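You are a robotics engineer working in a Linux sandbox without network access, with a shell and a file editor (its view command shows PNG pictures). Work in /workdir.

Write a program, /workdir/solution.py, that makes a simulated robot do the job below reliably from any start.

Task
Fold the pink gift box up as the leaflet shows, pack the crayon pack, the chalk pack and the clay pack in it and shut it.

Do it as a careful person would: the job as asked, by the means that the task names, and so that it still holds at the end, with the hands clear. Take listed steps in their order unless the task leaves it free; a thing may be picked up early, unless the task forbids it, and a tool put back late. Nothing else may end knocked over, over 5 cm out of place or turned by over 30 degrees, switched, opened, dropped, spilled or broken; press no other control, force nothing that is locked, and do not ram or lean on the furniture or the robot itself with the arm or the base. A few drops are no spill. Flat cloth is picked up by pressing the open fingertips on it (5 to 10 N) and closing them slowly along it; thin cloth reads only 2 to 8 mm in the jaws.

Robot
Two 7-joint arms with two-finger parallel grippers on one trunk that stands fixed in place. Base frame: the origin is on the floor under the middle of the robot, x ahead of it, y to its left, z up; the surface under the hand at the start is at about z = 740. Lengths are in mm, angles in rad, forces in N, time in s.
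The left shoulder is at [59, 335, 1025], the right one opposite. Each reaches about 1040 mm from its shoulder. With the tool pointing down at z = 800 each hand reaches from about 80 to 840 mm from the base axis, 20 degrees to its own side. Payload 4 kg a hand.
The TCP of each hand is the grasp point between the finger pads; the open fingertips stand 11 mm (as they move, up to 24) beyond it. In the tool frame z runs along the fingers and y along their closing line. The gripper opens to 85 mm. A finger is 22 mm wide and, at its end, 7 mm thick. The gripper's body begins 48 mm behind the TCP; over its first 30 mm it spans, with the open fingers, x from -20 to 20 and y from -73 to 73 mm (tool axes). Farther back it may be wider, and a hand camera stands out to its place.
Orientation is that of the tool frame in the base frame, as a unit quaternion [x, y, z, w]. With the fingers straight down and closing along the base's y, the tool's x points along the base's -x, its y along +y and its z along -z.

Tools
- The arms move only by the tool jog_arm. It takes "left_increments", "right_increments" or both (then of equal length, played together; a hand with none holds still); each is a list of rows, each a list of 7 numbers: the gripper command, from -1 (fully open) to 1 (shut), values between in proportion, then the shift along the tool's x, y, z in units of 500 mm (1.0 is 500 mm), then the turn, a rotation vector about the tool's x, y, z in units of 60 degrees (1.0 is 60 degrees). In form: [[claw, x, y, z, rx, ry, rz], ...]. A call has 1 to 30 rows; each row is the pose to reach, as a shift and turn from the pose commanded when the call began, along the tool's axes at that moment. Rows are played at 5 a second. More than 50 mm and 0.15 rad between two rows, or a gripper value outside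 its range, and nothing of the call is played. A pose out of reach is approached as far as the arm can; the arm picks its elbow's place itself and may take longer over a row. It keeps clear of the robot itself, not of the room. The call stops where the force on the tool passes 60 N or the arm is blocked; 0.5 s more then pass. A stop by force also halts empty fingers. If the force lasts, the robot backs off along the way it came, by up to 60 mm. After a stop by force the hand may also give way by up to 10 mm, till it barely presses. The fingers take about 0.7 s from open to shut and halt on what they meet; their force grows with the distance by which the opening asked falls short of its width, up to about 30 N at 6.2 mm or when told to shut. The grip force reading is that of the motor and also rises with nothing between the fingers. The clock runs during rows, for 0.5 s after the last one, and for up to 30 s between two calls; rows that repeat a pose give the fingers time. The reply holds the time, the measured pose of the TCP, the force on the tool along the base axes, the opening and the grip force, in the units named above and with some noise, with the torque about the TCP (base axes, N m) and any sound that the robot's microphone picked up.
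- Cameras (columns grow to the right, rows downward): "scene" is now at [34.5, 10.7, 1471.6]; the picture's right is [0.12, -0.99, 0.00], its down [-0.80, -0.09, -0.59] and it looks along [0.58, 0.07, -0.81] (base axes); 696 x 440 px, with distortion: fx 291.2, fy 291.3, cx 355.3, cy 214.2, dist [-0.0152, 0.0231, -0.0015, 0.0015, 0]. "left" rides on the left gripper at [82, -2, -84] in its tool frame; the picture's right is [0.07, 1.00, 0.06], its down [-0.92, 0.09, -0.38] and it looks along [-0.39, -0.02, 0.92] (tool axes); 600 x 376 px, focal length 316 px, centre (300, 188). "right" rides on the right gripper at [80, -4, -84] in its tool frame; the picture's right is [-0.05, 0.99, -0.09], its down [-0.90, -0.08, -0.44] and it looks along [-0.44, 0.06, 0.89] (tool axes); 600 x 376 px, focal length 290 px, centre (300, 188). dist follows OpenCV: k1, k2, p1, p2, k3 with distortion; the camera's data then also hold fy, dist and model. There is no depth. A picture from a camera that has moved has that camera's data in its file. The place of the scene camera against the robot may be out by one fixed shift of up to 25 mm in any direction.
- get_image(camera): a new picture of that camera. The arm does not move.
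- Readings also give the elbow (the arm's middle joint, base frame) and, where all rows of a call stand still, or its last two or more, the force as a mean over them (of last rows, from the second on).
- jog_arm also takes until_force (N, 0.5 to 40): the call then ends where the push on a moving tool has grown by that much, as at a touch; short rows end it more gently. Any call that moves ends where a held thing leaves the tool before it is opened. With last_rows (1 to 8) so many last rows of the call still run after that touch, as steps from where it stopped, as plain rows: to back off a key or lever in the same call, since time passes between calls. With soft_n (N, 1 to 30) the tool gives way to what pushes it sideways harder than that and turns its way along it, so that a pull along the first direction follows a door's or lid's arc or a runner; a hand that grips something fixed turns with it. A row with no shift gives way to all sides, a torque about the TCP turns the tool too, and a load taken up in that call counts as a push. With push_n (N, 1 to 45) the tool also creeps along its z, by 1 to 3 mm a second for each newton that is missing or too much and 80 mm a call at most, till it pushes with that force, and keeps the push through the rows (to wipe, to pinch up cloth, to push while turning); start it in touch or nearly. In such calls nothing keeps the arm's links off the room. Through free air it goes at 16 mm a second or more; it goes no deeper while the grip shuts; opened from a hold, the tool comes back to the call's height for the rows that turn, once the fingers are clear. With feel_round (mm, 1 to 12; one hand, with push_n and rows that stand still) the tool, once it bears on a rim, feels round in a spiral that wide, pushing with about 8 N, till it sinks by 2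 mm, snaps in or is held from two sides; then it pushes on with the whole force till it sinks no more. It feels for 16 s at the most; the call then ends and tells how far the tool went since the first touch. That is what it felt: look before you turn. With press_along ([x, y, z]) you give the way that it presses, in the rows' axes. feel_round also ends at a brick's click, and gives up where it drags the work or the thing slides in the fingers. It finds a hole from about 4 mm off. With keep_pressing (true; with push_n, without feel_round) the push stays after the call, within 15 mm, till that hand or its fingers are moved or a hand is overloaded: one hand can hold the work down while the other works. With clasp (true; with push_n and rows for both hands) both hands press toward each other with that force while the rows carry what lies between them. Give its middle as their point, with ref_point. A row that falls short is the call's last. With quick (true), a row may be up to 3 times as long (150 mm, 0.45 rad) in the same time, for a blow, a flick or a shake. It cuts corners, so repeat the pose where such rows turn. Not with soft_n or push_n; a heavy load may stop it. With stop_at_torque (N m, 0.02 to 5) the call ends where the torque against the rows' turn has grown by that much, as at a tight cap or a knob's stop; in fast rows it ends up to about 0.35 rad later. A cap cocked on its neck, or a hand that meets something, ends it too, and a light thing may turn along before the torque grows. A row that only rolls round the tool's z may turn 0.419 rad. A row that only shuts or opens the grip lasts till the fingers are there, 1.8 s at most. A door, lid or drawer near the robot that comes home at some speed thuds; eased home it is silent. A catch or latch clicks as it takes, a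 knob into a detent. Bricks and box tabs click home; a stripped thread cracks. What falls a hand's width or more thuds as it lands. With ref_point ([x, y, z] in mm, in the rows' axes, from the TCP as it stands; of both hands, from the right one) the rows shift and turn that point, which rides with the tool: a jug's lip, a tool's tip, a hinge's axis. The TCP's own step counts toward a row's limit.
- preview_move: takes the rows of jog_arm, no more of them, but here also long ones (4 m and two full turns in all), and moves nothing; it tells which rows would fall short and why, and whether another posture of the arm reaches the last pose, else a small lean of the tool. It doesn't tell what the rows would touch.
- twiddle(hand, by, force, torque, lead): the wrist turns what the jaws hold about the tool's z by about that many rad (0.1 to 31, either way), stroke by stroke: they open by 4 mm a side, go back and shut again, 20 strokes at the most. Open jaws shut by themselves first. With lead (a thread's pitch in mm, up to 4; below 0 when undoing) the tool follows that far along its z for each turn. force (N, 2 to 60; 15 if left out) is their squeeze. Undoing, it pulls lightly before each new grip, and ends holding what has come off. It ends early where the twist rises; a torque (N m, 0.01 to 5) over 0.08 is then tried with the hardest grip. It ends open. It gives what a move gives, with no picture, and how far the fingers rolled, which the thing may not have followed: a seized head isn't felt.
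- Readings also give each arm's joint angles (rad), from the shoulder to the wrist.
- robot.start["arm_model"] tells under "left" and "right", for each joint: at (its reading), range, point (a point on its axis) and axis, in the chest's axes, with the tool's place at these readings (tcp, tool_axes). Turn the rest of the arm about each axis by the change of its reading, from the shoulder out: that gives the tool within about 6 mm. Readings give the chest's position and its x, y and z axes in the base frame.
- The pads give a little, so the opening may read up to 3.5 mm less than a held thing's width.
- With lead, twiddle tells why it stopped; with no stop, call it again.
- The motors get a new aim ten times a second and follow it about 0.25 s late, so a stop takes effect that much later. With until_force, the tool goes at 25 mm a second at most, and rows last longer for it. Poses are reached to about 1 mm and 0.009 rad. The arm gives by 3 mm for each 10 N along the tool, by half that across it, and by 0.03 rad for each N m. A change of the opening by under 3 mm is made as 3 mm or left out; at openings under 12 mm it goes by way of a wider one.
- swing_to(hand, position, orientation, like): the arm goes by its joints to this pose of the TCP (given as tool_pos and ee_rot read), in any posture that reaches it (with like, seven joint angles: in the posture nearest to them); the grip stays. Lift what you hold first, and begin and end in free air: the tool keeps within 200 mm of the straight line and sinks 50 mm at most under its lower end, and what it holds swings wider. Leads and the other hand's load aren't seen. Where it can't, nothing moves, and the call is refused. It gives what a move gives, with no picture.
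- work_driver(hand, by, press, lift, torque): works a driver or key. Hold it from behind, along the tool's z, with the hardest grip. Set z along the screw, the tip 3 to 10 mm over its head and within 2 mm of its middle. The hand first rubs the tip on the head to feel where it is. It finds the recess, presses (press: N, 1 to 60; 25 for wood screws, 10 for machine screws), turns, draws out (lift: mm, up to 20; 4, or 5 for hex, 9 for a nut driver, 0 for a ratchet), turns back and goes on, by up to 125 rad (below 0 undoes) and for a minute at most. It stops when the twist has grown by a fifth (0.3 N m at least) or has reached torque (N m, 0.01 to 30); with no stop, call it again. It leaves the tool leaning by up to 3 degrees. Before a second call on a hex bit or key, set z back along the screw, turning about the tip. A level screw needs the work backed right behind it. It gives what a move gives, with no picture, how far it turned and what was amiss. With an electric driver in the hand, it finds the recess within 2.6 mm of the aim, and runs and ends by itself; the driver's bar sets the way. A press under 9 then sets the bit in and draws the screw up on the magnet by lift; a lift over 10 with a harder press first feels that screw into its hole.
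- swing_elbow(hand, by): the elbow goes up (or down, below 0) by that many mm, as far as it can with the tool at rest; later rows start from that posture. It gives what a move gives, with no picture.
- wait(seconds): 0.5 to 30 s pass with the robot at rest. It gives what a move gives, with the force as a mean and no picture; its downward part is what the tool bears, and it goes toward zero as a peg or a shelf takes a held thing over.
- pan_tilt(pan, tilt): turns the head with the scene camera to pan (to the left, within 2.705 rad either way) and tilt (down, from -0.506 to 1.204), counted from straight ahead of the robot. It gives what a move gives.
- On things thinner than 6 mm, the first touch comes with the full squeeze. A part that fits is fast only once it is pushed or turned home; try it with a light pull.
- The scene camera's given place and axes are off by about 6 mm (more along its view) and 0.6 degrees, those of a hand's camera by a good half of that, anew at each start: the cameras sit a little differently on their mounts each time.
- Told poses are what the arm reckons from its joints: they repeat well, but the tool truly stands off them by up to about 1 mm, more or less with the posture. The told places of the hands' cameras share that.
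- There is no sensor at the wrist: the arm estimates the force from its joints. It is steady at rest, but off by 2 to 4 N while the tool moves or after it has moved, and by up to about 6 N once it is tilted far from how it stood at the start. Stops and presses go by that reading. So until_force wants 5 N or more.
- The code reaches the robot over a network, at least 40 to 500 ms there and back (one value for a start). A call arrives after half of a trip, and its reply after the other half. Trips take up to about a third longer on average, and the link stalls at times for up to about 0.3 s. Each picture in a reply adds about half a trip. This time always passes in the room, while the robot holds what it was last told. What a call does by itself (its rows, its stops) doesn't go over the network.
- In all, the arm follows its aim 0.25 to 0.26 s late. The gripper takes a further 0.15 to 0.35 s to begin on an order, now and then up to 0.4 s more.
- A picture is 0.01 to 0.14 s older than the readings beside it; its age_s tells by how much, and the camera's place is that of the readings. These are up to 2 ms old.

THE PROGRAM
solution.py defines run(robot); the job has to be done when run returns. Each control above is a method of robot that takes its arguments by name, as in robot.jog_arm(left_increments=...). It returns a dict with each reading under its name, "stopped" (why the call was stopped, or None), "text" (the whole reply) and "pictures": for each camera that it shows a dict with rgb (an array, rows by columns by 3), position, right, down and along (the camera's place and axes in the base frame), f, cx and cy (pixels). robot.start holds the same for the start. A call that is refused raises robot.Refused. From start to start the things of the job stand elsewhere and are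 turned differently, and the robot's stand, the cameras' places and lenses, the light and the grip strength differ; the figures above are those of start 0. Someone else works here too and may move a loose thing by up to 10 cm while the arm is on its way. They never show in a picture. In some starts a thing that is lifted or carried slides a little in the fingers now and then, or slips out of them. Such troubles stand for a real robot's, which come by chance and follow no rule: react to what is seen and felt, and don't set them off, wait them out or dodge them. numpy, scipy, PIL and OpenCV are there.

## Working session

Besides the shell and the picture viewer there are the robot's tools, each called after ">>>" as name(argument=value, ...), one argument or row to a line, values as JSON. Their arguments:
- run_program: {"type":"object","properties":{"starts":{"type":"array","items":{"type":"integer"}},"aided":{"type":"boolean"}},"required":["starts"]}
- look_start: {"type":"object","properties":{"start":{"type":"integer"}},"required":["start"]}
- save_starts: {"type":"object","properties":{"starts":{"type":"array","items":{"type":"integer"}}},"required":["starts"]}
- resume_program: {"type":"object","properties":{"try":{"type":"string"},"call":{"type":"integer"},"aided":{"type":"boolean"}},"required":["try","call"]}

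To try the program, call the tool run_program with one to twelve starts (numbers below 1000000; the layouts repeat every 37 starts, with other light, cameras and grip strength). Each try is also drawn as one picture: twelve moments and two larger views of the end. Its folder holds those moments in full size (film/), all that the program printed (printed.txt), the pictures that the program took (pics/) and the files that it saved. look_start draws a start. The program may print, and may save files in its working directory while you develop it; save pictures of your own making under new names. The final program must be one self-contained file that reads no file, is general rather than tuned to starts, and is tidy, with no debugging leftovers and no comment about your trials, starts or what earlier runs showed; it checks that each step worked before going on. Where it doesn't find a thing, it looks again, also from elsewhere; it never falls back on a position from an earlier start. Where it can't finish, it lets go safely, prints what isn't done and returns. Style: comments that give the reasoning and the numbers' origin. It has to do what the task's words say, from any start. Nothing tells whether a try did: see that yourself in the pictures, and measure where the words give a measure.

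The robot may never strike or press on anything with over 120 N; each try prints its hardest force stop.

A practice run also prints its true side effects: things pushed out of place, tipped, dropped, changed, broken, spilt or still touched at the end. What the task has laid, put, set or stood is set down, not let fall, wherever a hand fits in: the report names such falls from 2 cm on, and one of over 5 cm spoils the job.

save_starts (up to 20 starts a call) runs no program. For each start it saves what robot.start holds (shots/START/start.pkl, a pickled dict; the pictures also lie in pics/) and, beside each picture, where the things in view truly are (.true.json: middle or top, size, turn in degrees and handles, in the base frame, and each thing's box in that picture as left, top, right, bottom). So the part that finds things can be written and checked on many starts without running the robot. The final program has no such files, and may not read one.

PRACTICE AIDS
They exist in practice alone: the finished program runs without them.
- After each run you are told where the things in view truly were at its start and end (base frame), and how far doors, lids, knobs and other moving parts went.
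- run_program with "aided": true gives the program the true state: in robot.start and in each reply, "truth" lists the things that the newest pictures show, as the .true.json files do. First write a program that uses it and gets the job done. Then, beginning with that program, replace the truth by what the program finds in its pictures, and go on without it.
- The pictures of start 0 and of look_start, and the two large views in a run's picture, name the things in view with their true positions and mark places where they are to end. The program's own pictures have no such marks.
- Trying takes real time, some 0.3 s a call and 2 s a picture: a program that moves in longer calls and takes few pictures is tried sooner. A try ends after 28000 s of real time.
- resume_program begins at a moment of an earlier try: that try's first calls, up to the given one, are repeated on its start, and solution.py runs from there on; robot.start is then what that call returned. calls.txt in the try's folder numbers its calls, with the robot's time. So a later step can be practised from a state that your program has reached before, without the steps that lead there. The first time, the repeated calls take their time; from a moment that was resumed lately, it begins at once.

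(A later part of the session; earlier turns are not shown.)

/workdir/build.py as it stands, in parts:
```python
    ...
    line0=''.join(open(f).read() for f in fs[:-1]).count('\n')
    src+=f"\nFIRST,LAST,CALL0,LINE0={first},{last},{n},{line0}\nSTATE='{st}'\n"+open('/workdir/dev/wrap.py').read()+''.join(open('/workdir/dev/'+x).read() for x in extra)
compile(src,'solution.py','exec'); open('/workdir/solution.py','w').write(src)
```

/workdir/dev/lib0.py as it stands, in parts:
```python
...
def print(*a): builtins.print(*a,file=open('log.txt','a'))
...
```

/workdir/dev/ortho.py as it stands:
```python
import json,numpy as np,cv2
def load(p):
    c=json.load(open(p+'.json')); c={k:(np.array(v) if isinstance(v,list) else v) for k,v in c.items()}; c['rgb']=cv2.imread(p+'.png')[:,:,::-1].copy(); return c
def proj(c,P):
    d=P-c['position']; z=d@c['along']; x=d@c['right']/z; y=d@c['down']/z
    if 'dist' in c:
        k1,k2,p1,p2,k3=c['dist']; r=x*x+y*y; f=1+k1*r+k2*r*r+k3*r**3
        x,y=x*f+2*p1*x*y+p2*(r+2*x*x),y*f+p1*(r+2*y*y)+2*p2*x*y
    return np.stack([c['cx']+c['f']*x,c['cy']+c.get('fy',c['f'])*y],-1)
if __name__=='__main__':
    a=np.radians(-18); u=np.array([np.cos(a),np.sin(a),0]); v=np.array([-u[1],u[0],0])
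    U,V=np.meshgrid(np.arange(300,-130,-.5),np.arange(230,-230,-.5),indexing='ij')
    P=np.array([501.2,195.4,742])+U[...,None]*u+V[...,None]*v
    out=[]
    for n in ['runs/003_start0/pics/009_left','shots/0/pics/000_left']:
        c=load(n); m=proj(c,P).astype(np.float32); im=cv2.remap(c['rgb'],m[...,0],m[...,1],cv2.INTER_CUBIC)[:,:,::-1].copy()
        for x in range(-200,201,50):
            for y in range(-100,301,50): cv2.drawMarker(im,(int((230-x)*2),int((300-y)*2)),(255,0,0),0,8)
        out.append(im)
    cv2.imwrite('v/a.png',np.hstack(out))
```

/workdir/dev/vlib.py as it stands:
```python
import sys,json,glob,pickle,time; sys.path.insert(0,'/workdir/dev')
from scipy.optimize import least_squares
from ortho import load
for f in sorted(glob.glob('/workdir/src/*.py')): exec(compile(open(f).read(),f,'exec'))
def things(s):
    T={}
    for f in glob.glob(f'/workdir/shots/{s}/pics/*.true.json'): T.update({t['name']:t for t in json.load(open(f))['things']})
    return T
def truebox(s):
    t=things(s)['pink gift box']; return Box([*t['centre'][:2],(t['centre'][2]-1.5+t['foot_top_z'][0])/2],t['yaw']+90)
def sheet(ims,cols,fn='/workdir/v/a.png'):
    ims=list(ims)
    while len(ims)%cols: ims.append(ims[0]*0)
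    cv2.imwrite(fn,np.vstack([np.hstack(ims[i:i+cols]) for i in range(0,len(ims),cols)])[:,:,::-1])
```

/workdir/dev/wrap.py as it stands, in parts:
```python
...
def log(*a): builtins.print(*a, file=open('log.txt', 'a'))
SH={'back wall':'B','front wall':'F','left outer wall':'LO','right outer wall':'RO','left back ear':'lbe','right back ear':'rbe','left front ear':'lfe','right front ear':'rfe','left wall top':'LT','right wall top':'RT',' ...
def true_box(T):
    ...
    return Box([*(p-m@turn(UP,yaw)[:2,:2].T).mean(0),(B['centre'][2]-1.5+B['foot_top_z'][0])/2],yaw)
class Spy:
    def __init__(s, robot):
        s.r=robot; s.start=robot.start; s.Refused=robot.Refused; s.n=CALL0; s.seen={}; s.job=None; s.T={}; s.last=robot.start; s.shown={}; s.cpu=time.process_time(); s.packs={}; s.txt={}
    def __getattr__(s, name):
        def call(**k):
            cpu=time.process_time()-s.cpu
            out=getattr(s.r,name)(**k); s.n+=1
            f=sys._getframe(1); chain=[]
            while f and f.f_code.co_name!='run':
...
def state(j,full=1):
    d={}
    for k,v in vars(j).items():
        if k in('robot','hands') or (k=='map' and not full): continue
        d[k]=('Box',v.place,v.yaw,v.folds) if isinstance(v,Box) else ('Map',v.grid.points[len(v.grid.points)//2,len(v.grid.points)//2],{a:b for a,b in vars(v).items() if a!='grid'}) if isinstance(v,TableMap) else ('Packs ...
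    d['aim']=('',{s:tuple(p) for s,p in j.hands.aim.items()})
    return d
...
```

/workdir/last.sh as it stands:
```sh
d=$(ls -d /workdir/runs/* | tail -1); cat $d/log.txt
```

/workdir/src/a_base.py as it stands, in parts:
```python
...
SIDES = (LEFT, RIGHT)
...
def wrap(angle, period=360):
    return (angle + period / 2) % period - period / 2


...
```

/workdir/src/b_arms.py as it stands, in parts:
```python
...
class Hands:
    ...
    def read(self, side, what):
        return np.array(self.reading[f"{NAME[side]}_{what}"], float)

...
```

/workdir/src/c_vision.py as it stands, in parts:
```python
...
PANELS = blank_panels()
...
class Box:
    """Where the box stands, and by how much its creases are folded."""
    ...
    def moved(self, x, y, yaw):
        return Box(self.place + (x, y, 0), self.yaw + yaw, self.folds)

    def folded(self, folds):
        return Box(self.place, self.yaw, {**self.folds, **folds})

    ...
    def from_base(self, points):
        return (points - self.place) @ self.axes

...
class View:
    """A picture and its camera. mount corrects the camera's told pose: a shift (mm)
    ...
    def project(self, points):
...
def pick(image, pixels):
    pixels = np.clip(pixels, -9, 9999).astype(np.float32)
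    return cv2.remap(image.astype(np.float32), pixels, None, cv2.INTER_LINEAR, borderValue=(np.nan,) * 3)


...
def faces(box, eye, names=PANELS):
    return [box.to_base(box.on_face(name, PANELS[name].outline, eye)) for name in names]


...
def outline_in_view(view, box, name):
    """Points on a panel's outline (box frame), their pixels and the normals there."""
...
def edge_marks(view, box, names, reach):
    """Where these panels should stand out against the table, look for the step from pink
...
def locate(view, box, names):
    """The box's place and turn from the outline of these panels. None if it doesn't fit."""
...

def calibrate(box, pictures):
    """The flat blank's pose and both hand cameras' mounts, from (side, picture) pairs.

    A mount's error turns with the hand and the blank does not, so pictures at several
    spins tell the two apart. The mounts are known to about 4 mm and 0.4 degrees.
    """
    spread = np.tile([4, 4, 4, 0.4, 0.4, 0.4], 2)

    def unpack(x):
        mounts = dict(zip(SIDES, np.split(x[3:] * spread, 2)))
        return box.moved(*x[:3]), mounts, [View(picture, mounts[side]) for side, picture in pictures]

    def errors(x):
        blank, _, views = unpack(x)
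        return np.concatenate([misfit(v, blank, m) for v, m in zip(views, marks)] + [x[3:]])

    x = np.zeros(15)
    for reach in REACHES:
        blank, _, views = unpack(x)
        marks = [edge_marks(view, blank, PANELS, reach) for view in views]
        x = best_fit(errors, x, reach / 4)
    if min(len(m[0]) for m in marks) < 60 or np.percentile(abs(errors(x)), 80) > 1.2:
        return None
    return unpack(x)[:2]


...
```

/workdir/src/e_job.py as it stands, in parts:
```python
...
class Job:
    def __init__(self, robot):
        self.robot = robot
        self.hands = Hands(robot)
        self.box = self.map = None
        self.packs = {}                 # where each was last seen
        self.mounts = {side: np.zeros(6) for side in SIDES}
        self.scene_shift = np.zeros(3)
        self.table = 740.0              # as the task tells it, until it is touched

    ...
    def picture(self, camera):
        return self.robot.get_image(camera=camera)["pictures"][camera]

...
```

```bash
cd /workdir && sh last.sh | cut -c1-230
```

```text
== 0 lay_out call 0
1 7s lay_out117/swing 
2 10s lay_out117/swing 
3 13s lay_out117/swing 
4 15s find_blank_81/scene_view63 pan_tilt: 
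5 16s find_blank_81/scene_view64 wait: 
6 16s find_blank_81/scene_view65 get_image:scene
7 16s lay_out120/find_blank_89 get_image:left box-13,-11,3 y0 t0
8 22s lay_out130/drag104 box-28,8,3 y-1 t0 |l 0,95,27 w0.0 |r 0,-94,28 w0.0 
9 23s drag105/press |l -1,95,19 w0.0 |r 1,-95,20 w0.0 
10 25s drag105/press |l 0,94,10 F-2,0,16 w0.0 |r 0,-95,10 F-4,-3,14 w0.0 
11 28s lay_out130/drag109 box-14,-18,3 y0 t0 |l 13,66,9 F-3,5,15 w0.0 |r 17,-123,10 F-4,5,13 w0.0 
12 31s lay_out130/drag112 box-9,14,1 y-1 t0 |l 40,171,200 w0.0 |r 40,-170,200 w0.0 
13 31s lay_out131/find_blank_89 get_image:left
14 35s lay_out133/measure141 |l 40,176,200 w0.0 |r 40,-164,200 w0.0 
15 35s lay_out133/measure142 get_image:left
16 35s lay_out133/measure142 get_image:right
17 40s lay_out133/measure141 |l 39,176,200 w0.0 |r 40,-164,199 w0.0 
18 40s lay_out133/measure142 get_image:left
19 40s lay_out133/measure142 get_image:right
20 44s lay_out133/measure141 |l 40,176,200 w0.0 |r 40,-164,200 w0.0 
21 44s lay_out133/measure142 get_image:left
22 44s lay_out133/measure142 get_image:right
23 48s lay_out133/measure143 |l 40,175,199 w0.0 |r 40,-163,200 w0.0 
== 1 fold_front_wall call 23
24 52s fold_front_192/approach box-1,0,1 y0 t0 |l 91,-9,70 w0.0 
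25 54s press |l 91,-10,21 w0.0 
26 56s press |l 90,-10,8 F-5,1,15 w0.0 
27 58s press |l 90,-10,8 F-7,3,24 w0.0 
28 59s press |l 90,-10,8 F-8,3,26 w0.0 
29 61s raise_blank171/approach |r -94,-26,124 w60.3 
30 63s fold_front_194/raise_blank172 |r -92,-25,14 w60.9 
31 66s fold_front_194/raise_blank173 box0,0,1 y0 t0 |r -83,-23,6 F-12,0,8 w63.3 
32 70s fold_front_194/raise_blank174 box13,-1,18 y1 t36 B=36 F=6 |l 94,-10,8 F-2,1,23 w0.0 |r -43,-24,111 F-9,-3,3 w62.4 
33 74s fold_front_194/raise_blank175 box3,-1,5 y1 t7 F=0 B=7 RO=2 |r -74,-25,12 F-8,0,3 w62.1 
34 80s fold_front_194/raise_blank177 box50,-1,30 y1 t80 B=80 F=4 LO=2 |r 66,-14,150 F-4,0,2 w60.9 
35 83s fold_front_194/raise_blank179 F=2 |r 37,-25,141 w3.3 
36 86s _step630/fold_front_196 box55,-1,32 y0 t76 F=6 B=74 |l 105,240,49 w0.0 
37 87s _step630/fold_front_199 box77,0,30 y0 t94 F=-4 B=94 |r 81,-24,143 F-4,-2,15 w3.3 
38 93s _step630/fold_front_200 wait: 
39 98s _step630/fold_front_201 box0,-1,1 y0 t0 F=89 B=46 |r -57,-25,30 F0,-1,5 w3.3 
40 100s _step630/fold_front_203 F=139 rfe=-3 RO=-0 lfe=-3 |r -36,-26,21 F-6,-2,15 w2.7 
41 111s _step630/fold_front_204 wait: rfe=-7 lfe=-7 
42 114s _step630/fold_front_205 box2,1,1 y0 t0 F=84 rfe=-1 lfe=-1 |r -58,-23,30 F1,-1,10 w3.3 
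43 117s fold_front_207/approach LO=0 |l -1,160,98 w80.4 
44 118s press |l 0,159,19 w80.4 
45 120s press |l 1,159,7 F-2,-2,26 w85.2 
46 122s press |l 1,159,6 F-4,-3,35 w86.7 
47 123s press |l 1,159,6 F-6,-1,38 w86.7 
48 126s fold_front_209/let_go |r -65,-64,86 w24.0 
49 130s _look642/approach |r 40,-169,200 w0.0 
50 130s fold_front_211/_look642 get_image:right
== 2 fold_back_wall call 50
51 133s fold_back_w228/approach box0,0,1 y0 t0 |r 192,-200,74 w0.0 
52 140s _step630/fold_back_w229 box1,1,1 y0 t0 B=110 |r 54,-72,52 F1,-2,3 w0.0 
53 143s _step630/fold_back_w229 rbe=-7 lbe=-7 B=141 |r 32,-71,35 F4,-7,28 w0.0 
54 153s _step630/fold_back_w230 wait: rbe=-28 lbe=-28 |r 29,-71,30 F3,-6,22 w0.0 
55 157s _step630/fold_back_w231 lbe=-13 rbe=-13 |r 95,-185,62 w0.0 
56 159s _look642/approach B=88 |r 40,-169,200 F-4,0,2 w0.0 
57 159s fold_back_w234/_look642 get_image:right
== 3 fold_ears call 57
58 162s push_round243/approach box0,0,1 y0 t0 |r -94,-174,85 w0.0 
59 168s fold_ears254/push_round244 rfe=158 F=77 |r -32,-58,15 w0.0 
60 179s fold_ears254/push_round245 wait: 
61 182s fold_ears254/push_round246 rfe=94 |r -24,-123,86 w0.0 
62 184s _look642/approach |r 40,-170,200 w0.0 
63 184s push_round248/_look642 get_image:right
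64 187s push_round243/approach |r 94,-175,85 w0.0 
65 194s fold_ears255/push_round244 rbe=141 B=85 |r 25,-65,15 F-2,-4,2 w0.0 
66 196s fold_ears255/push_round244 rbe=160 B=79 |r 36,-57,15 F-2,-2,3 w0.0 
67 207s fold_ears255/push_round245 wait: 
68 210s fold_ears255/push_round246 rbe=95 |r 25,-122,85 w0.0 
69 212s _look642/approach |r 40,-170,200 F-4,-2,3 w0.0 
70 212s push_round248/_look642 get_image:right
71 217s take_front_267/approach |r -63,-103,116 F-2,0,4 w30.0 
72 221s take_front_268/grip F=87 |r -57,-40,25 F-4,-4,14 w3.3 
73 223s fold_ears258/lift_off box0,-1,1 y0 t0 |l -2,157,33 w80.4 |r -57,-40,25 w2.7 stopped in row 4 (left hand): the held thing left the tool; the commanded pose is now the 
74 224s fold_ears258/lift_off box0,0,1 y0 t0 |l -3,158,47 w80.4 |r -57,-40,25 F-2,-4,10 w2.7 
75 229s push_round243/approach |l -94,175,85 w0.0 
76 236s fold_ears254/push_round244 box1,0,1 y0 t0 lfe=164 |l -32,57,15 w0.0 
77 247s fold_ears254/push_round245 wait: 
78 250s fold_ears254/push_round246 lfe=98 |l -24,123,84 w0.0 
79 252s _look642/approach |l 40,170,199 w0.0 
80 252s push_round248/_look642 get_image:left
81 255s push_round243/approach box0,0,1 y0 t0 |l 94,175,85 w0.0 
82 262s fold_ears255/push_round244 box-1,1,1 y0 t0 lbe=142 B=84 |l 25,66,15 w0.0 
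83 263s fold_ears255/push_round244 box0,1,1 y0 t0 lbe=160 B=81 |l 35,57,14 w0.0 
84 274s fold_ears255/push_round245 wait: 
85 277s fold_ears255/push_round246 box0,0,1 y0 t0 lbe=96 |l 23,121,84 w0.0 
86 279s _look642/approach |l 40,170,199 w0.0 
87 279s push_round248/_look642 get_image:left
88 281s fold_ears261/approach |l 110,186,117 w0.0 
89 288s _step630/fold_ears262 B=88 |l 100,185,119 w0.0 
== 4 fold_sides call 89
90 290s roll_side294/approach |l 2,235,59 w0.0 
91 292s fold_sides321/roll_side295 |l 2,235,19 w0.0 
92 294s fold_sides321/roll_side296 box-2,-3,13 y0 t11 RO=9 RT=2 |r -59,-45,37 w3.3 
93 296s fold_sides321/roll_side297 box-1,-3,13 y0 t11 |l 2,204,19 w0.0 
94 298s fold_sides321/roll_side298 box-2,-1,1 y0 t0 LI=6 LT=7 RO=1 LO=13 |r -59,-40,24 F-5,-7,13 w2.7 
95 301s fold_sides321/roll_side299 box-1,-1,1 y0 t0 LO=84 |l 1,102,97 w0.0 
96 303s fold_sides321/roll_side302 LI=4 LT=5 LO=86 |l 2,122,79 w41.7 
97 307s fold_sides321/roll_side303 LT=83 LI=10 LO=91 |l 0,77,52 w42.0 
98 310s fold_sides321/roll_side304 LI=48 LT=98 lfe=90 lbe=90 |l 1,75,7 w42.3 
99 317s fold_sides321/roll_side305 wait: 
100 320s fold_sides321/roll_side307 box-1,1,1 y0 t0 LI=106 LT=70 |l 0,89,7 w13.5 |r -58,-38,24 F-1,-2,10 w2.7 
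101 322s fold_sides321/roll_side308 LI=110 |l 0,91,7 w9.3 
102 325s fold_sides321/roll_side310 box-1,0,1 y0 t0 LI=101 LT=78 |l 1,90,6 w24.0 
103 328s fold_sides321/roll_side311 box0,0,1 y0 t0 |l 0,90,74 w0.0 
104 329s press |l 0,90,73 w0.0 
105 331s press LT=91 LI=89 |l 0,89,62 F-7,-2,26 w0.0 heard: click, click
106 332s fold_sides321/roll_side316 |l 0,91,74 w0.0 
107 334s fold_sides325/take_side_w273 |l -10,90,74 w26.1 
108 337s take_side_w274/grip box-1,0,1 y0 t0 |l -10,90,33 F-3,2,6 w9.6 
109 339s fold_sides326/let_go box0,-1,1 y1 t0 |r -62,-81,81 w24.0 
110 344s _look642/approach box1,-1,1 y1 t0 |r 40,-169,200 w0.0 
111 344s fold_sides327/_look642 get_image:right
112 346s roll_side294/approach box0,0,1 y0 t0 |r 3,-235,60 w0.0 
113 348s fold_sides321/roll_side295 box-1,0,1 y-1 t0 |l -9,90,33 w9.6 |r 2,-235,20 F0,-1,5 w0.0 
114 350s fold_sides321/roll_side296 box-1,2,11 y-1 t13 |l -9,98,32 w9.6 
115 352s fold_sides321/roll_side297 box-1,3,11 y-1 t13 |r 2,-203,19 w0.0 
116 355s fold_sides321/roll_side298 box-1,1,2 y-1 t1 RI=6 RT=6 RO=12 |l -9,91,33 w9.6 
117 358s fold_sides321/roll_side299 box0,1,1 y-1 t0 RO=83 |r 1,-102,98 w0.0 
118 360s fold_sides321/roll_side302 box-1,1,1 y-1 t0 RO=85 |l -10,92,32 F-2,1,6 w9.6 |r 1,-122,81 w41.7 
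119 364s fold_sides321/roll_side303 box-1,2,1 y-1 t0 RT=82 RI=11 RO=90 |r -1,-77,53 F0,-1,5 w42.0 
120 367s fold_sides321/roll_side304 box-2,1,1 y-1 t0 RI=47 RT=98 rbe=93 |r -1,-74,7 F0,2,4 w42.0 
121 374s fold_sides321/roll_side305 wait: rfe=92 
122 378s fold_sides321/roll_side307 box-1,1,1 y-1 t0 RI=100 RT=80 rfe=90 rbe=90 |l -10,91,32 w9.6 |r -1,-90,7 w12.9 stopped in row 13 (right hand): the held thing left the tool; the commanded pose is now th
123 379s fold_sides321/roll_side307 box-1,0,1 y-1 t0 |l -10,91,32 w9.6 |r 0,-89,7 w12.9 heard: click, click
124 381s fold_sides321/roll_side308 box-1,1,1 y-1 t0 RT=82 |r 0,-89,7 w9.3 
125 384s fold_sides321/roll_side310 box-1,0,1 y-1 t0 RI=98 |r 1,-90,7 F-3,1,3 w24.3 
126 387s fold_sides321/roll_side311 |r 0,-90,75 w0.0 
127 388s press |r 0,-90,74 w0.0 
128 390s press box-1,1,1 y-1 t0 RT=86 RI=93 |r 0,-88,63 F-5,-3,20 w0.0 
129 391s press RT=89 RI=90 |r 0,-88,62 F-6,-3,24 w0.0 
130 392s press |r 0,-88,62 F-6,-4,26 w0.0 
131 393s fold_sides321/roll_side316 box-1,0,1 y-1 t0 |r 0,-90,75 w0.0 
132 395s fold_sides325/take_side_w273 box-1,1,1 y-1 t0 |r -10,-90,75 w26.1 
133 398s take_side_w274/grip box-1,1,1 y0 t0 RT=91 |r -10,-89,35 F-2,-2,8 w9.6 
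134 400s fold_sides326/let_go box-1,2,1 y0 t0 |l -17,91,106 w23.7 
135 403s _look642/approach F=89 |l 41,170,199 w0.0 
136 403s fold_sides327/_look642 get_image:left
137 409s hold_rim335/approach box0,0,1 y0 t0 |l -22,118,91 w36.0 |r -8,-90,35 F-5,2,7 w9.6 
138 410s press |l -21,98,73 w36.0 
139 411s press |l -21,97,59 F0,0,10 w36.3 
140 412s press |l -21,97,59 F-2,0,17 w37.2 
141 415s fold_sides329/let_go |r -16,-92,106 w23.7 
142 418s _look642/approach |r 41,-170,200 w0.0 
143 418s fold_sides330/_look642 get_image:right
== 5 pack_all call 143
144 421s look_for_pa351/swing |r 132,-399,164 w85.2 
145 421s bring_pack380/look_for_pa352 get_image:right
146 425s pack_all445/bring_pack382 |r 126,-383,115 w80.4 
147 425s pack_all445/bring_pack383 get_image:right
148 427s bring_pack395/press |r 134,-391,42 F-1,2,4 w0.0 
149 428s bring_pack395/press |r 134,-390,27 F-2,0,5 w0.0 
150 430s bring_pack395/press |r 135,-390,27 F-4,-1,10 w0.0 
151 431s bring_pack395/press |r 135,-390,27 F-4,-1,11 w0.0 
152 433s pack_all445/bring_pack398 |r 126,-383,45 w52.8 
153 435s pack_all445/bring_pack402 |r 125,-382,15 w52.8 
154 438s pack_all445/bring_pack405 |r 125,-383,16 w38.1 
155 440s pack_all445/bring_pack405 |r 125,-383,16 F0,-1,4 w37.5 
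156 441s pack_all445/bring_pack412 clay124,-383,51y-42t0 |r 126,-384,50 w37.5 
157 443s pack_all445/bring_pack412 clay2,-214,63y-0t0 |r 4,-214,62 w37.5 
158 445s pack_all445/bring_pack412 clay2,27,87y-0t0 |r 3,27,86 w37.5 
159 448s _step630/pack_all456 clay3,27,16y1t7 |r 4,27,15 w37.5 
160 450s _step630/pack_all457 clay3,28,14y1t0 |r 4,28,51 w43.2 
161 453s pack_all460/push_pack_a422 |r 4,-7,45 F-2,3,2 w0.0 
162 457s pack_all460/push_pack_a423 clay2,56,14y1t0 |r 4,21,42 w0.0 
163 459s _step630/pack_all461 |r 0,-10,100 w85.2 
164 459s _step630/pack_all462 get_image:right
165 462s _step630/pack_all463 |r 1,-214,131 w85.2 
166 466s look_for_pa351/swing |r 286,-365,165 w85.2 
167 466s bring_pack380/look_for_pa352 get_image:right
168 468s pack_all445/bring_pack382 |r 281,-349,115 w80.4 
169 468s pack_all445/bring_pack383 get_image:right
170 471s bring_pack395/press |r 283,-361,41 w0.0 
171 472s bring_pack395/press |r 284,-362,26 w0.0 
172 473s bring_pack395/press |r 285,-362,26 F-4,0,7 w0.0 
173 474s bring_pack395/press |r 285,-362,26 F-5,0,8 w0.0 
174 476s bring_pack395/press |r 285,-361,26 F-5,0,10 w0.0 
175 478s pack_all445/bring_pack398 |r 278,-349,45 w62.7 
176 480s pack_all445/bring_pack402 |r 278,-350,16 F-3,1,8 w63.3 
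177 482s pack_all445/bring_pack405 chal200,-369,19y85t0 |r 279,-350,14 F-2,1,5 w51.3 
178 483s pack_all445/bring_pack412 cray281,-349,52y84t0 |r 282,-351,51 w51.3 
179 487s pack_all445/bring_pack412 cray3,-215,66y-1t11 |r 3,-215,64 w51.3 
180 489s pack_all445/bring_pack412 box1,0,1 y0 t0 cray2,-27,90y-1t12 |r 3,-26,88 F-4,-1,2 w51.3 
181 491s _step630/pack_all456 box0,0,1 y0 t0 cray3,-26,18y-1t13 |r 4,-27,14 F1,0,4 w50.4 
182 494s _step630/pack_all457 cray3,-27,13y-1t0 |r 4,-27,50 w57.6 
183 496s pack_all460/push_pack_a422 |r 4,15,46 w0.0 
184 500s pack_all460/push_pack_a423 cray3,-46,13y-1t0 |r 5,-6,42 w0.0 
185 502s _step630/pack_all461 |r 0,-9,100 w85.2 
186 502s _step630/pack_all462 get_image:right
187 505s _step630/pack_all463 |r 1,-214,130 w85.2 
188 508s look_for_pa351/swing |r 207,-387,164 w85.2 
189 508s bring_pack380/look_for_pa352 get_image:right
190 511s pack_all445/bring_pack382 |r 203,-372,115 w80.4 
191 511s pack_all445/bring_pack383 get_image:right
192 514s bring_pack395/press |r 199,-385,44 w0.0 
193 516s bring_pack395/press |r 199,-385,31 F-4,1,8 w0.0 
194 516s bring_pack395/press |r 200,-385,31 F-5,1,9 w0.0 
195 519s pack_all445/bring_pack398 |r 200,-374,51 w57.9 
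196 521s pack_all445/bring_pack402 |r 200,-372,20 w57.9 
197 523s pack_all445/bring_pack405 |r 201,-371,20 w44.1 
198 524s pack_all445/bring_pack412 chal202,-372,49y85t0 |r 203,-374,50 w44.1 
199 528s pack_all445/bring_pack412 chal3,-214,62y-0t0 |r 4,-214,63 w44.1 
200 530s pack_all445/bring_pack412 chal2,8,86y-0t0 |r 4,8,87 w44.1 
201 532s _step630/pack_all456 chal2,7,23y-0t0 |r 4,7,24 w44.1 
202 534s _step630/pack_all457 chal3,7,16y-1t0 |r 4,7,60 w49.5 
203 536s _step630/pack_all461 |r 0,-9,100 F-2,3,4 w85.2 
204 536s _step630/pack_all462 get_image:right
205 539s _step630/pack_all463 |r 1,-214,130 w85.2 
== 6 fold_lid_flaps call 205
206 545s take_tuck471/approach |r 58,-70,245 w60.3 
207 546s fold_lid_fl477/take_tuck472 |r 58,-29,188 w60.3 
208 549s take_tuck473/grip |r 59,-30,187 F-2,-2,5 w3.3 
209 551s fold_lid_fl478/lift_off |l -22,97,89 w36.0 stopped in row 3 (left hand): the held thing left the tool; the commanded pose is now the 
210 553s fold_lid_fl478/lift_off box1,0,1 y0 t0 |l -22,99,110 w36.0 |r 58,-29,187 F-2,-2,5 w2.7 
211 558s push_round243/approach box0,0,1 y0 t0 |l 93,167,195 w0.0 
212 564s fold_lid_fl480/push_round244 box-1,-1,1 y0 t0 lw=156 B=90 |l 32,50,125 w0.0 
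213 575s fold_lid_fl480/push_round245 wait: 
214 578s fold_lid_fl480/push_round246 lw=93 |l 22,113,195 w0.0 
215 580s _look642/approach box0,-1,1 y0 t0 |l 39,170,199 w0.0 
216 580s push_round248/_look642 get_image:left
217 585s take_tuck471/approach box0,0,1 y0 t0 |l 57,70,245 w60.3 
218 587s fold_lid_fl481/take_tuck472 |l 57,31,187 w60.3 
219 590s take_tuck473/grip |l 58,30,187 F2,1,5 w3.3 
220 593s fold_lid_fl482/let_go |r 58,-67,244 w24.0 
221 598s push_round243/approach |r 94,-166,194 w0.0 
222 605s fold_lid_fl480/push_round244 box-1,0,1 y0 t0 rw=161 cray1,-46,13y-1t0 |r 34,-49,125 w0.0 
223 616s fold_lid_fl480/push_round245 wait: 
224 619s fold_lid_fl480/push_round246 rw=97 |r 22,-111,194 w0.0 
225 621s _look642/approach |r 39,-169,200 w0.0 
226 621s push_round248/_look642 get_image:right
227 627s take_tuck471/approach box0,0,1 y0 t0 |r 57,-70,244 w60.0 
228 628s fold_lid_fl481/take_tuck472 |r 57,-30,186 w60.0 
229 631s take_tuck473/grip |r 57,-29,187 F-2,0,4 w3.3 
230 634s fold_lid_fl482/let_go |l 58,71,245 w24.0 
231 638s hold_rim335/approach |l -22,118,90 w36.0 
232 638s press |l -21,98,72 w36.0 
233 640s press |l -22,98,59 F-2,0,10 w36.9 
234 641s press |l -21,97,59 F-3,0,17 w37.2 
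235 645s _step630/fold_lid_fl485 box1,0,1 y0 t0 tk=90 lid=-6 |r 60,-30,171 F-2,-2,10 w2.7 
236 651s _step630/fold_lid_fl486 wait: 
237 653s _step630/fold_lid_fl487 tk=51 lid=-3 |r 54,-30,182 F1,-1,6 w3.3 
238 656s fold_lid_fl488/let_go lid=-1 |r 14,-70,224 w24.0 
239 660s _look642/approach |r 40,-169,200 w0.0 
240 660s fold_lid_fl490/_look642 get_image:right
== 7 shut_lid call 240
241 666s shut_lid498/approach box0,0,1 y0 t0 |r 31,-33,225 w85.2 
242 669s _step630/shut_lid499 lid=51 |r -43,-2,119 F0,-1,4 w85.2 
243 674s _step630/shut_lid500 tk=106 lid=56 clay2,55,14y1t0 |r -23,-2,106 F-4,-1,4 w40.5 
244 676s _step630/shut_lid501 lid=73 |r -33,-2,81 F-5,0,4 w39.9 
245 679s _step630/shut_lid502 tk=100 |r -50,-3,90 w75.3 
246 681s _step630/shut_lid503 tk=88 lid=91 |r -62,-2,62 F-2,-1,9 w76.5 
247 692s _step630/shut_lid504 wait: 
248 694s shut_lid505/lift_off |r -63,-3,119 w75.3 
249 699s _look642/approach |r 39,-169,200 w0.0 
250 699s shut_lid507/_look642 get_image:right
251 703s clear_hands514 |l -22,125,234 w52.5 
252 705s clear_hands514 |r 38,-193,254 w14.7 
END
```

View /workdir/runs/055_start30/film.png

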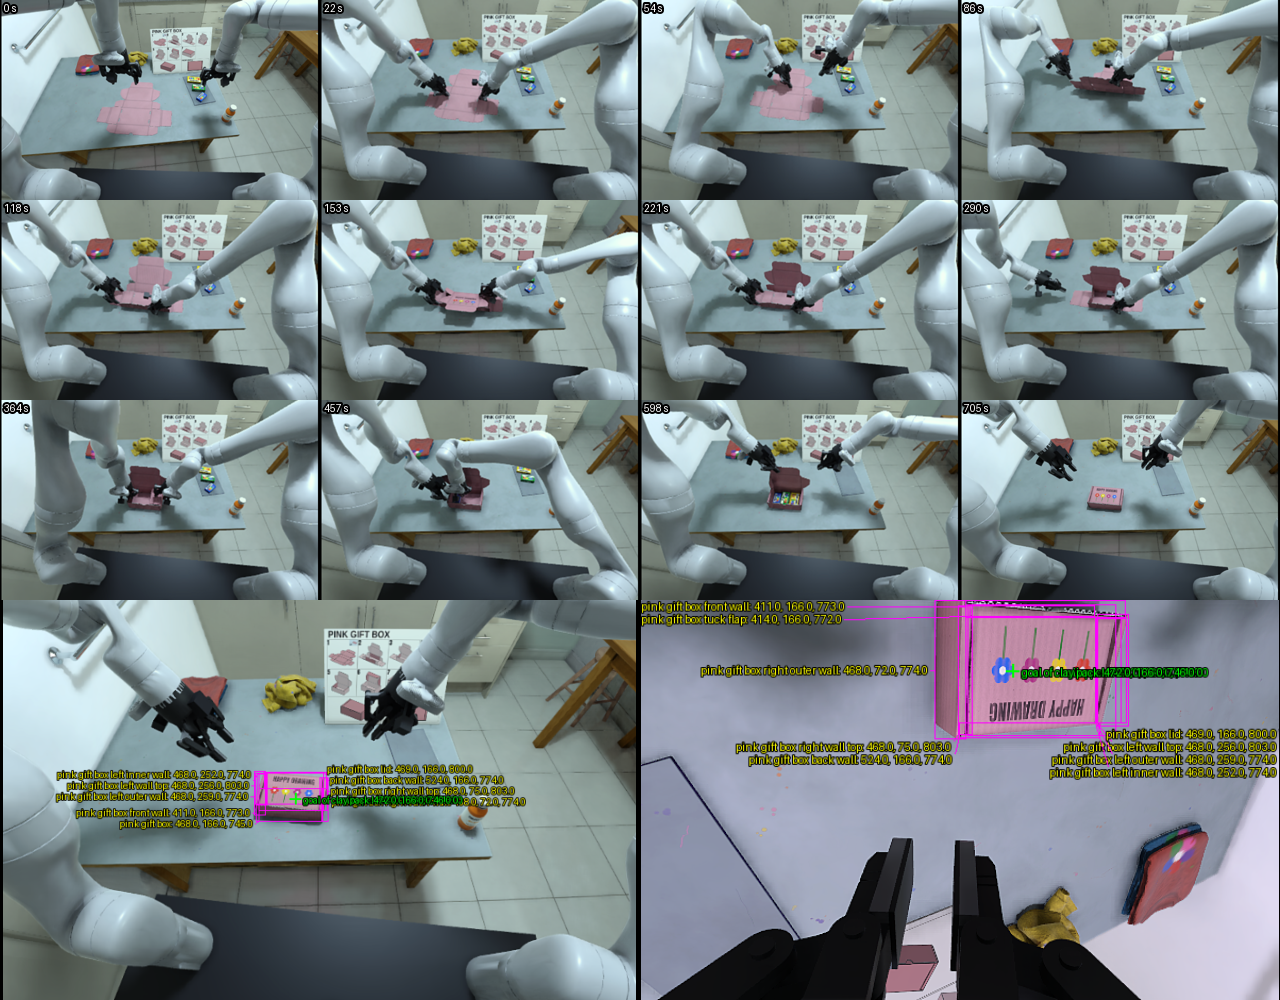

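```bash
cd /workdir; ls -la --time-style=full-iso runs/055_start30 | head -20; ls -ld --time-style=full-iso runs/05[2-5]*; ls -l --time-style=full-iso runs/053*/solution.py runs/053*/film.png solution.py
```

```text
total 24520
drwxr-xr-x  4 agent agent    4096 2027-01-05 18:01:39.947094832 +0000 .
drwxr-xr-x 58 agent agent    4096 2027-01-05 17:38:12.079043376 +0000 ..
-rw-r--r--  1 agent agent    4912 1970-01-01 00:00:00.000000000 +0000 calls.txt
drwxr-xr-x  2 agent agent    4096 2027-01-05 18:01:39.927094831 +0000 film
-rw-r--r--  1 agent agent 1621788 1970-01-01 00:00:00.000000000 +0000 film.png
-rw-r--r--  1 agent agent   15982 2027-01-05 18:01:16.937472751 +0000 log.txt
-rw-r--r--  1 agent agent  924959 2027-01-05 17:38:28.194209575 +0000 p006.pkl
-rw-r--r--  1 agent agent  682982 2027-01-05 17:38:30.221456454 +0000 p007.pkl
-rw-r--r--  1 agent agent  683747 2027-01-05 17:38:54.262059361 +0000 p013.pkl
-rw-r--r--  1 agent agent  683737 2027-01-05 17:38:59.319628049 +0000 p015.pkl
-rw-r--r--  1 agent agent  683738 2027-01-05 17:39:00.287856012 +0000 p016.pkl
-rw-r--r--  1 agent agent  683738 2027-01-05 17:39:04.517895850 +0000 p018.pkl
-rw-r--r--  1 agent agent  683739 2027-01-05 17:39:05.263958845 +0000 p019.pkl
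-rw-r--r--  1 agent agent  683741 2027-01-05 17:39:09.506853812 +0000 p021.pkl
-rw-r--r--  1 agent agent  683742 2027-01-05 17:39:10.219045501 +0000 p022.pkl
-rw-r--r--  1 agent agent  683616 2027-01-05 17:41:42.359164862 +0000 p050.pkl
-rw-r--r--  1 agent agent  683608 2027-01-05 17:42:34.284432607 +0000 p057.pkl
-rw-r--r--  1 agent agent  683638 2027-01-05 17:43:17.375557738 +0000 p063.pkl
-rw-r--r--  1 agent agent  683661 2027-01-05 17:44:05.905032186 +0000 p070.pkl
drwxr-xr-x 4 agent agent 4096 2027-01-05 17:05:45.446972228 +0000 runs/052_start30
drwxr-xr-x 4 agent agent 4096 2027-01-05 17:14:13.638990802 +0000 runs/053_start104
drwxr-xr-x 4 agent agent 4096 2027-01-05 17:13:25.722989050 +0000 runs/053_start14
drwxr-xr-x 4 agent agent 4096 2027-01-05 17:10:57.858983646 +0000 runs/053_start141
drwxr-xr-x 4 agent agent 4096 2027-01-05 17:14:07.322990571 +0000 runs/053_start67
drwxr-xr-x 4 agent agent 4096 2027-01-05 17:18:39.903000534 +0000 runs/054_start141
drwxr-xr-x 4 agent agent 4096 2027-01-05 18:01:39.947094832 +0000 runs/055_start30
-rw-r--r-- 1 agent agent 1727029 1970-01-01 00:00:00.000000000 +0000 runs/053_start104/film.png
-rw-r--r-- 1 agent agent   18003 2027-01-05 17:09:09.574344407 +0000 runs/053_start104/solution.py
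-rw-r--r-- 1 agent agent 1629491 1970-01-01 00:00:00.000000000 +0000 runs/053_start14/film.png
-rw-r--r-- 1 agent agent   18003 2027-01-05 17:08:36.588545833 +0000 runs/053_start14/solution.py
-rw-r--r-- 1 agent agent 1571947 1970-01-01 00:00:00.000000000 +0000 runs/053_start141/film.png
-rw-r--r-- 1 agent agent   18003 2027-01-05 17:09:09.689369120 +0000 runs/053_start141/solution.py
-rw-r--r-- 1 agent agent 1665436 1970-01-01 00:00:00.000000000 +0000 runs/053_start67/film.png
-rw-r--r-- 1 agent agent   18003 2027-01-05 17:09:09.805316753 +0000 runs/053_start67/solution.py
-rw-r--r-- 1 agent agent   68930 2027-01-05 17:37:25.958197984 +0000 solution.py
```

```bash
cd /workdir && cat >> dev/vlib.py <<'EOF'
_w=open('/workdir/dev/wrap.py').read()
exec(_w[_w.index('SH={'):_w.index('class Spy')])
FN={'B':'back','F':'front','lid':'lid','tk':'tuck'}
for _s,_c in((1,'l'),(-1,'r')): FN.update({_c.upper()+'O':('outer',_s),_c.upper()+'T':('top',_s),_c.upper()+'I':('inner',_s),_c+'be':('back ear',_s),_c+'fe':('front ear',_s),_c+'w':('wing',_s)})
class Shot:
    def __init__(s,f):
        d=pickle.load(open(f,'rb')); vars(s).update(d); s.f=f; s.name=f.split('/')[-2].replace('start','')+':'+f[-7:-4]; st=s.state
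        s.side={'left':1,'right':-1}.get(s.cam,0); s.view=View(s.pic,st['mounts'][1].get(s.side,np.zeros(6)))
        if not s.side: s.view.place=s.view.place+st['scene_shift'][1]
        s.box=Box(*st['box'][1:]) if st['box'][0] else None; s.table=st['table'][1]
        tb=true_box(s.truth); s.true=tb and Box((*tb.place[:2],s.table),tb.yaw,{FN[k]:v for k,v in s.folds.items()})
    def img(s):
        m=s.pic['rgb'].copy(); cv2.putText(m,s.name,(4,16),0,.6,(255,255,0),2); return m
def shots(run='*',tag=None):
    for f in sorted(glob.glob(f'/workdir/runs/{run}*/p[0-9]*.pkl')):
        s=Shot(f)
        if tag is None or any(t in s.tag for t in tag.split()): yield s
def draw(m,view,box,names=PANELS,c=(0,255,0)):
    for f in faces(box,view.place,names): cv2.polylines(m,[np.round(view.project(f)*16).astype(np.int32)],True,c,1,cv2.LINE_AA,4)
    return m
def small(m,k): return cv2.resize(m,None,fx=k,fy=k,interpolation=cv2.INTER_AREA)
EOF
cat > /tmp/a.py <<'EOF'
exec(open('/workdir/dev/vlib.py').read())
S=list(shots('055','_look'))
sheet([small(s.img(),.75) for s in S],4)
EOF
python3 /tmp/a.py
```

```text
(no output)
```

View /workdir/v/a.png

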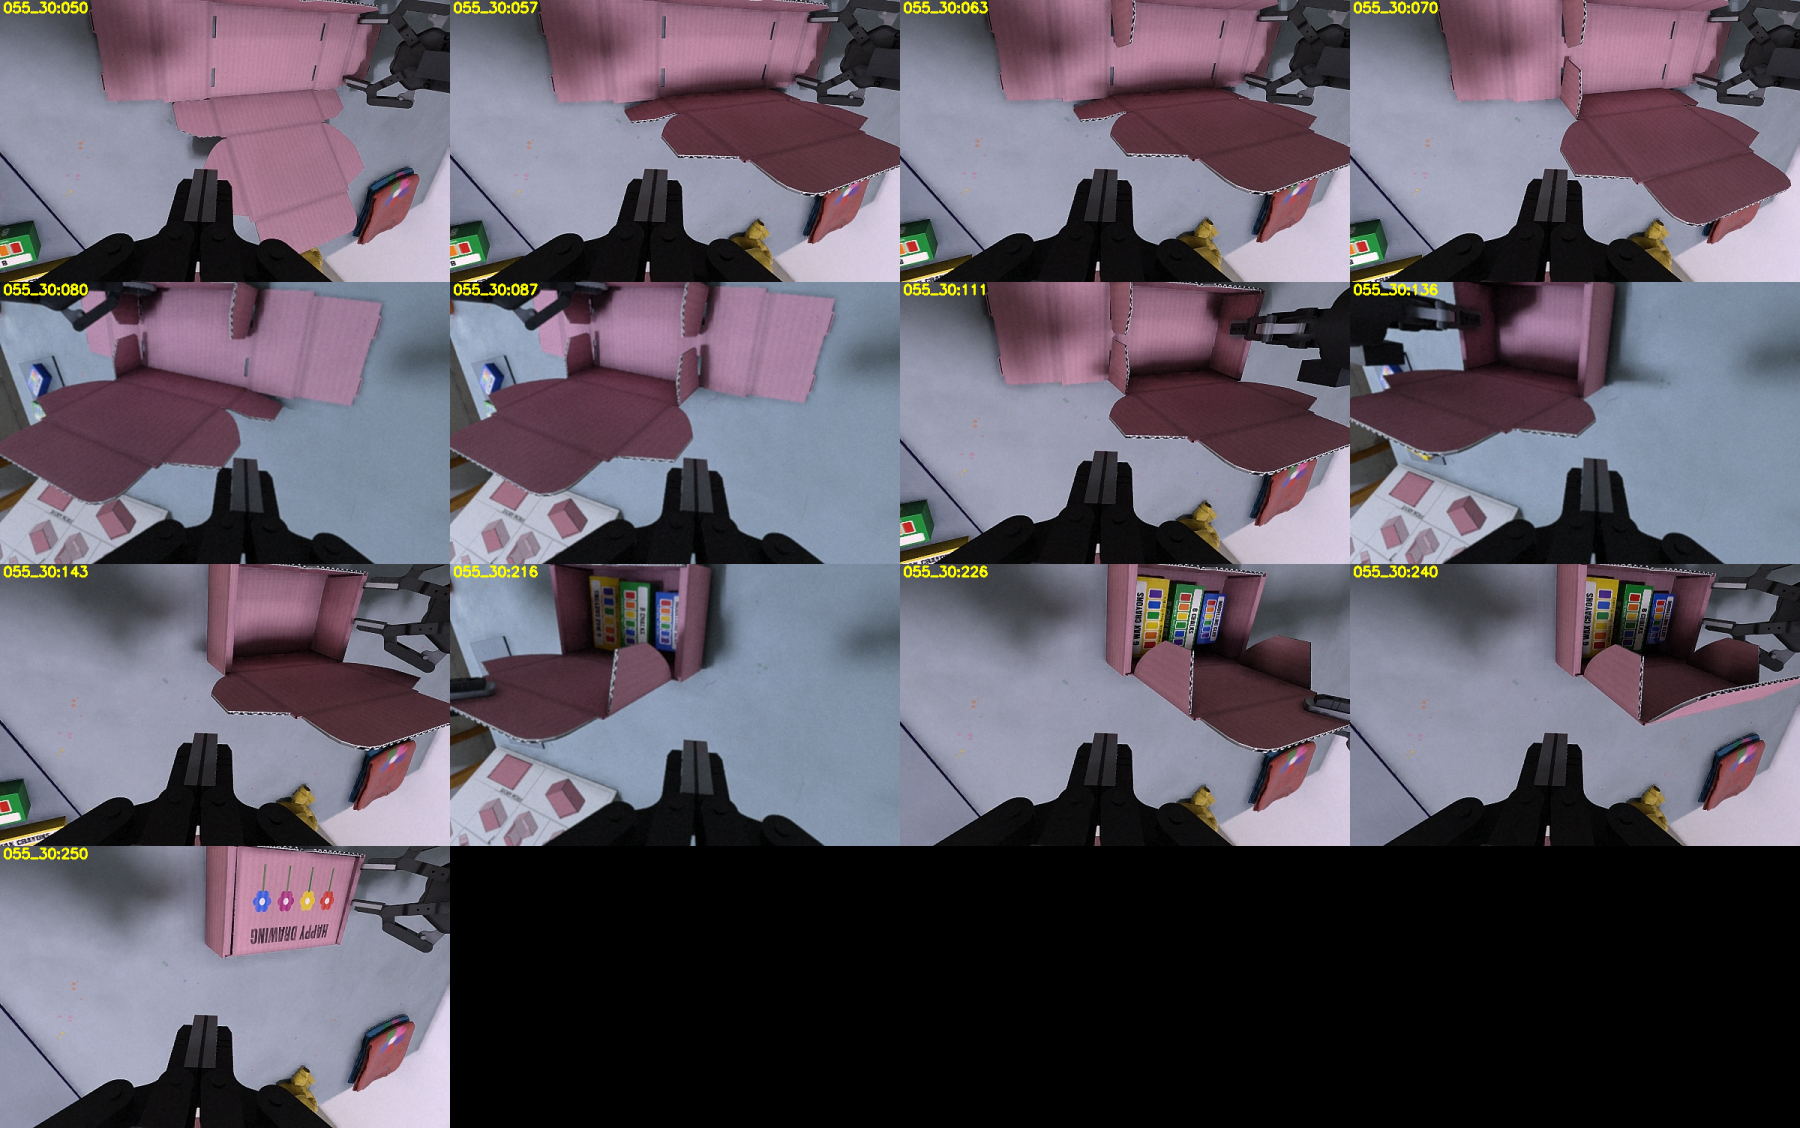

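```bash
cd /workdir && python3 - <<'EOF'
p='src/c_vision.py'; s=open(p).read()
s=s.replace('''def calibrate(box, pictures):''','''def family(name):
    """A panel and all that hangs on it."""
    return [name] + [n for child in PANELS if PANELS[child].parent == name for n in family(child)]


def fold_angle(view, box, name):
    """The fold at which the outlines that move with it lie best on the picture's edges."""
    smooth = cv2.GaussianBlur(np.log(view.picture["rgb"] + 25.0), (0, 0), 1)

    def contrast(angle):
        outlines = [outline_in_view(view, box.folded({name: angle}), n) for n in family(name)]
        _, pixels, normals = map(np.vstack, zip(*outlines))
        across = pick(smooth, pixels[:, None] + np.arange(-2, 3)[:, None] * normals[:, None])
        return np.tanh(np.nan_to_num(np.ptp(across, axis=1).max(-1)) / 0.25).mean()

    return max(range(-40, 160), key=contrast)


def calibrate(box, pictures):''')
open(p,'w').write(s)
EOF
cat > /tmp/a.py <<'EOF'
exec(open('/workdir/dev/vlib.py').read())
S=list(shots('055','_look')); ims=[]
print(S[0].state['mounts'])
for s in S:
    t=time.time(); o=s.name
    firm=['floor']+[(n,k) for n in('outer','top','inner') for k in SIDES]+(['front'] if ('outer',1) in s.box.folds else [])
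    for d in((0,0,0),(7,-6,2),(-8,8,-3)):
        b=locate(s.view,s.box.moved(*d),firm)
        o+=' | '+(' '.join(f'{x:.1f}' for x in (*s.true.from_base(b.place)[:2],b.yaw-s.true.yaw)) if b else 'None')
    o+=' n%d '%len(edge_marks(s.view,s.true,firm,3)[0])
    for n in ['front','back',('front ear',s.side),('back ear',s.side),('wing',s.side),'lid','tuck']:
        o+=f' {str(n[0] if type(n)==tuple else n)}:{fold_angle(s.view,s.true,n)}/{s.true.folds.get(n,0):.0f}'
    print(o,round(time.time()-t,1)); m=draw(s.img(),s.view,s.true)
    for p in edge_marks(s.view,s.true,firm,6)[1]: cv2.circle(m,tuple(p.round().astype(int)),2,(255,255,0),-1)
    ims.append(m)
sheet([ims[i] for i in(0,5,7,8,11,12)],3)
EOF
python3 /tmp/a.py
```

```text
('', {1: array([-3.76132674, -0.92929512,  6.08273826,  0.25546713, -0.36358953,
        0.12577812]), -1: array([ 0.7846816 , -0.9206765 ,  7.47284468, -0.0584324 , -0.13001517,
        0.10452364])})
055_30:050 | -1.3 -0.6 0.0 | -1.3 -0.7 -0.0 | 0.6 -0.6 -0.6 n37  front:93/83 back:107/46 front ear:100/-1 back ear:1/0 wing:-5/0 lid:92/0 tuck:16/-0 2.3
055_30:057 | 4.7 -0.6 -1.6 | 4.7 -0.6 -1.5 | 4.7 -0.6 -1.6 n40  front:93/83 back:108/88 front ear:93/-1 back ear:-14/-13 wing:0/1 lid:26/1 tuck:-2/-0 2.2
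055_30:063 | -1.8 -0.8 0.5 | -2.0 -0.7 0.6 | None n41  front:98/77 back:108/88 front ear:98/94 back ear:-14/-13 wing:0/1 lid:26/1 tuck:-4/-0 2.1
055_30:070 | 4.3 -0.6 -1.5 | 0.7 -0.7 -0.2 | 0.1 -0.7 0.0 n50  front:94/77 back:108/79 front ear:98/94 back ear:98/95 wing:-3/1 lid:0/1 tuck:-6/-0 2.2
055_30:080 | 0.8 0.6 -0.6 | 0.8 0.6 -0.5 | 0.8 0.6 -0.5 n37  front:93/87 back:107/79 front ear:97/98 back ear:-17/-13 wing:-2/0 lid:0/1 tuck:0/-0 2.2
055_30:087 | 0.8 1.1 -0.3 | 0.8 1.0 -0.3 | 0.8 1.1 -0.3 n45  front:94/87 back:80/81 front ear:98/98 back ear:99/96 wing:-1/1 lid:-1/1 tuck:0/-0 2.2
055_30:111 | 0.0 -0.9 -0.4 | 0.0 -0.9 -0.4 | 0.0 -0.9 -0.4 n51  front:93/88 back:87/88 front ear:95/94 back ear:99/95 wing:-1/1 lid:0/1 tuck:-1/-0 2.2
055_30:136 | 0.6 -0.4 -0.1 | 0.6 -0.5 -0.2 | 0.5 -0.5 -0.2 n36  front:99/89 back:89/89 front ear:83/90 back ear:83/90 wing:0/1 lid:0/1 tuck:0/-0 2.2
055_30:143 | 1.6 1.4 -1.0 | 1.7 1.4 -1.0 | 1.7 1.4 -0.9 n54  front:98/89 back:88/89 front ear:84/90 back ear:85/90 wing:-1/1 lid:0/1 tuck:-1/-0 2.2
055_30:216 | -2.7 1.0 -1.8 | -2.7 1.1 -1.8 | -2.6 1.0 -1.8 n37  front:94/90 back:89/90 front ear:148/90 back ear:39/90 wing:95/93 lid:-2/-1 tuck:1/1 2.2
055_30:226 | 1.9 1.4 -1.0 | 1.9 1.5 -0.9 | 1.9 1.5 -0.9 n54  front:98/90 back:89/90 front ear:137/90 back ear:146/90 wing:100/97 lid:-1/-0 tuck:-2/0 2.2
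055_30:240 | 1.4 1.4 -0.8 | 1.4 1.4 -0.8 | 1.4 1.3 -0.8 n63  front:95/90 back:89/89 front ear:138/90 back ear:144/90 wing:100/97 lid:-1/-1 tuck:52/50 2.1
055_30:250 | 1.9 1.2 -1.1 | 1.9 1.2 -1.1 | 1.9 1.2 -1.1 n55  front:93/89 back:91/91 front ear:84/90 back ear:84/90 wing:116/96 lid:87/91 tuck:84/88 2.1
```

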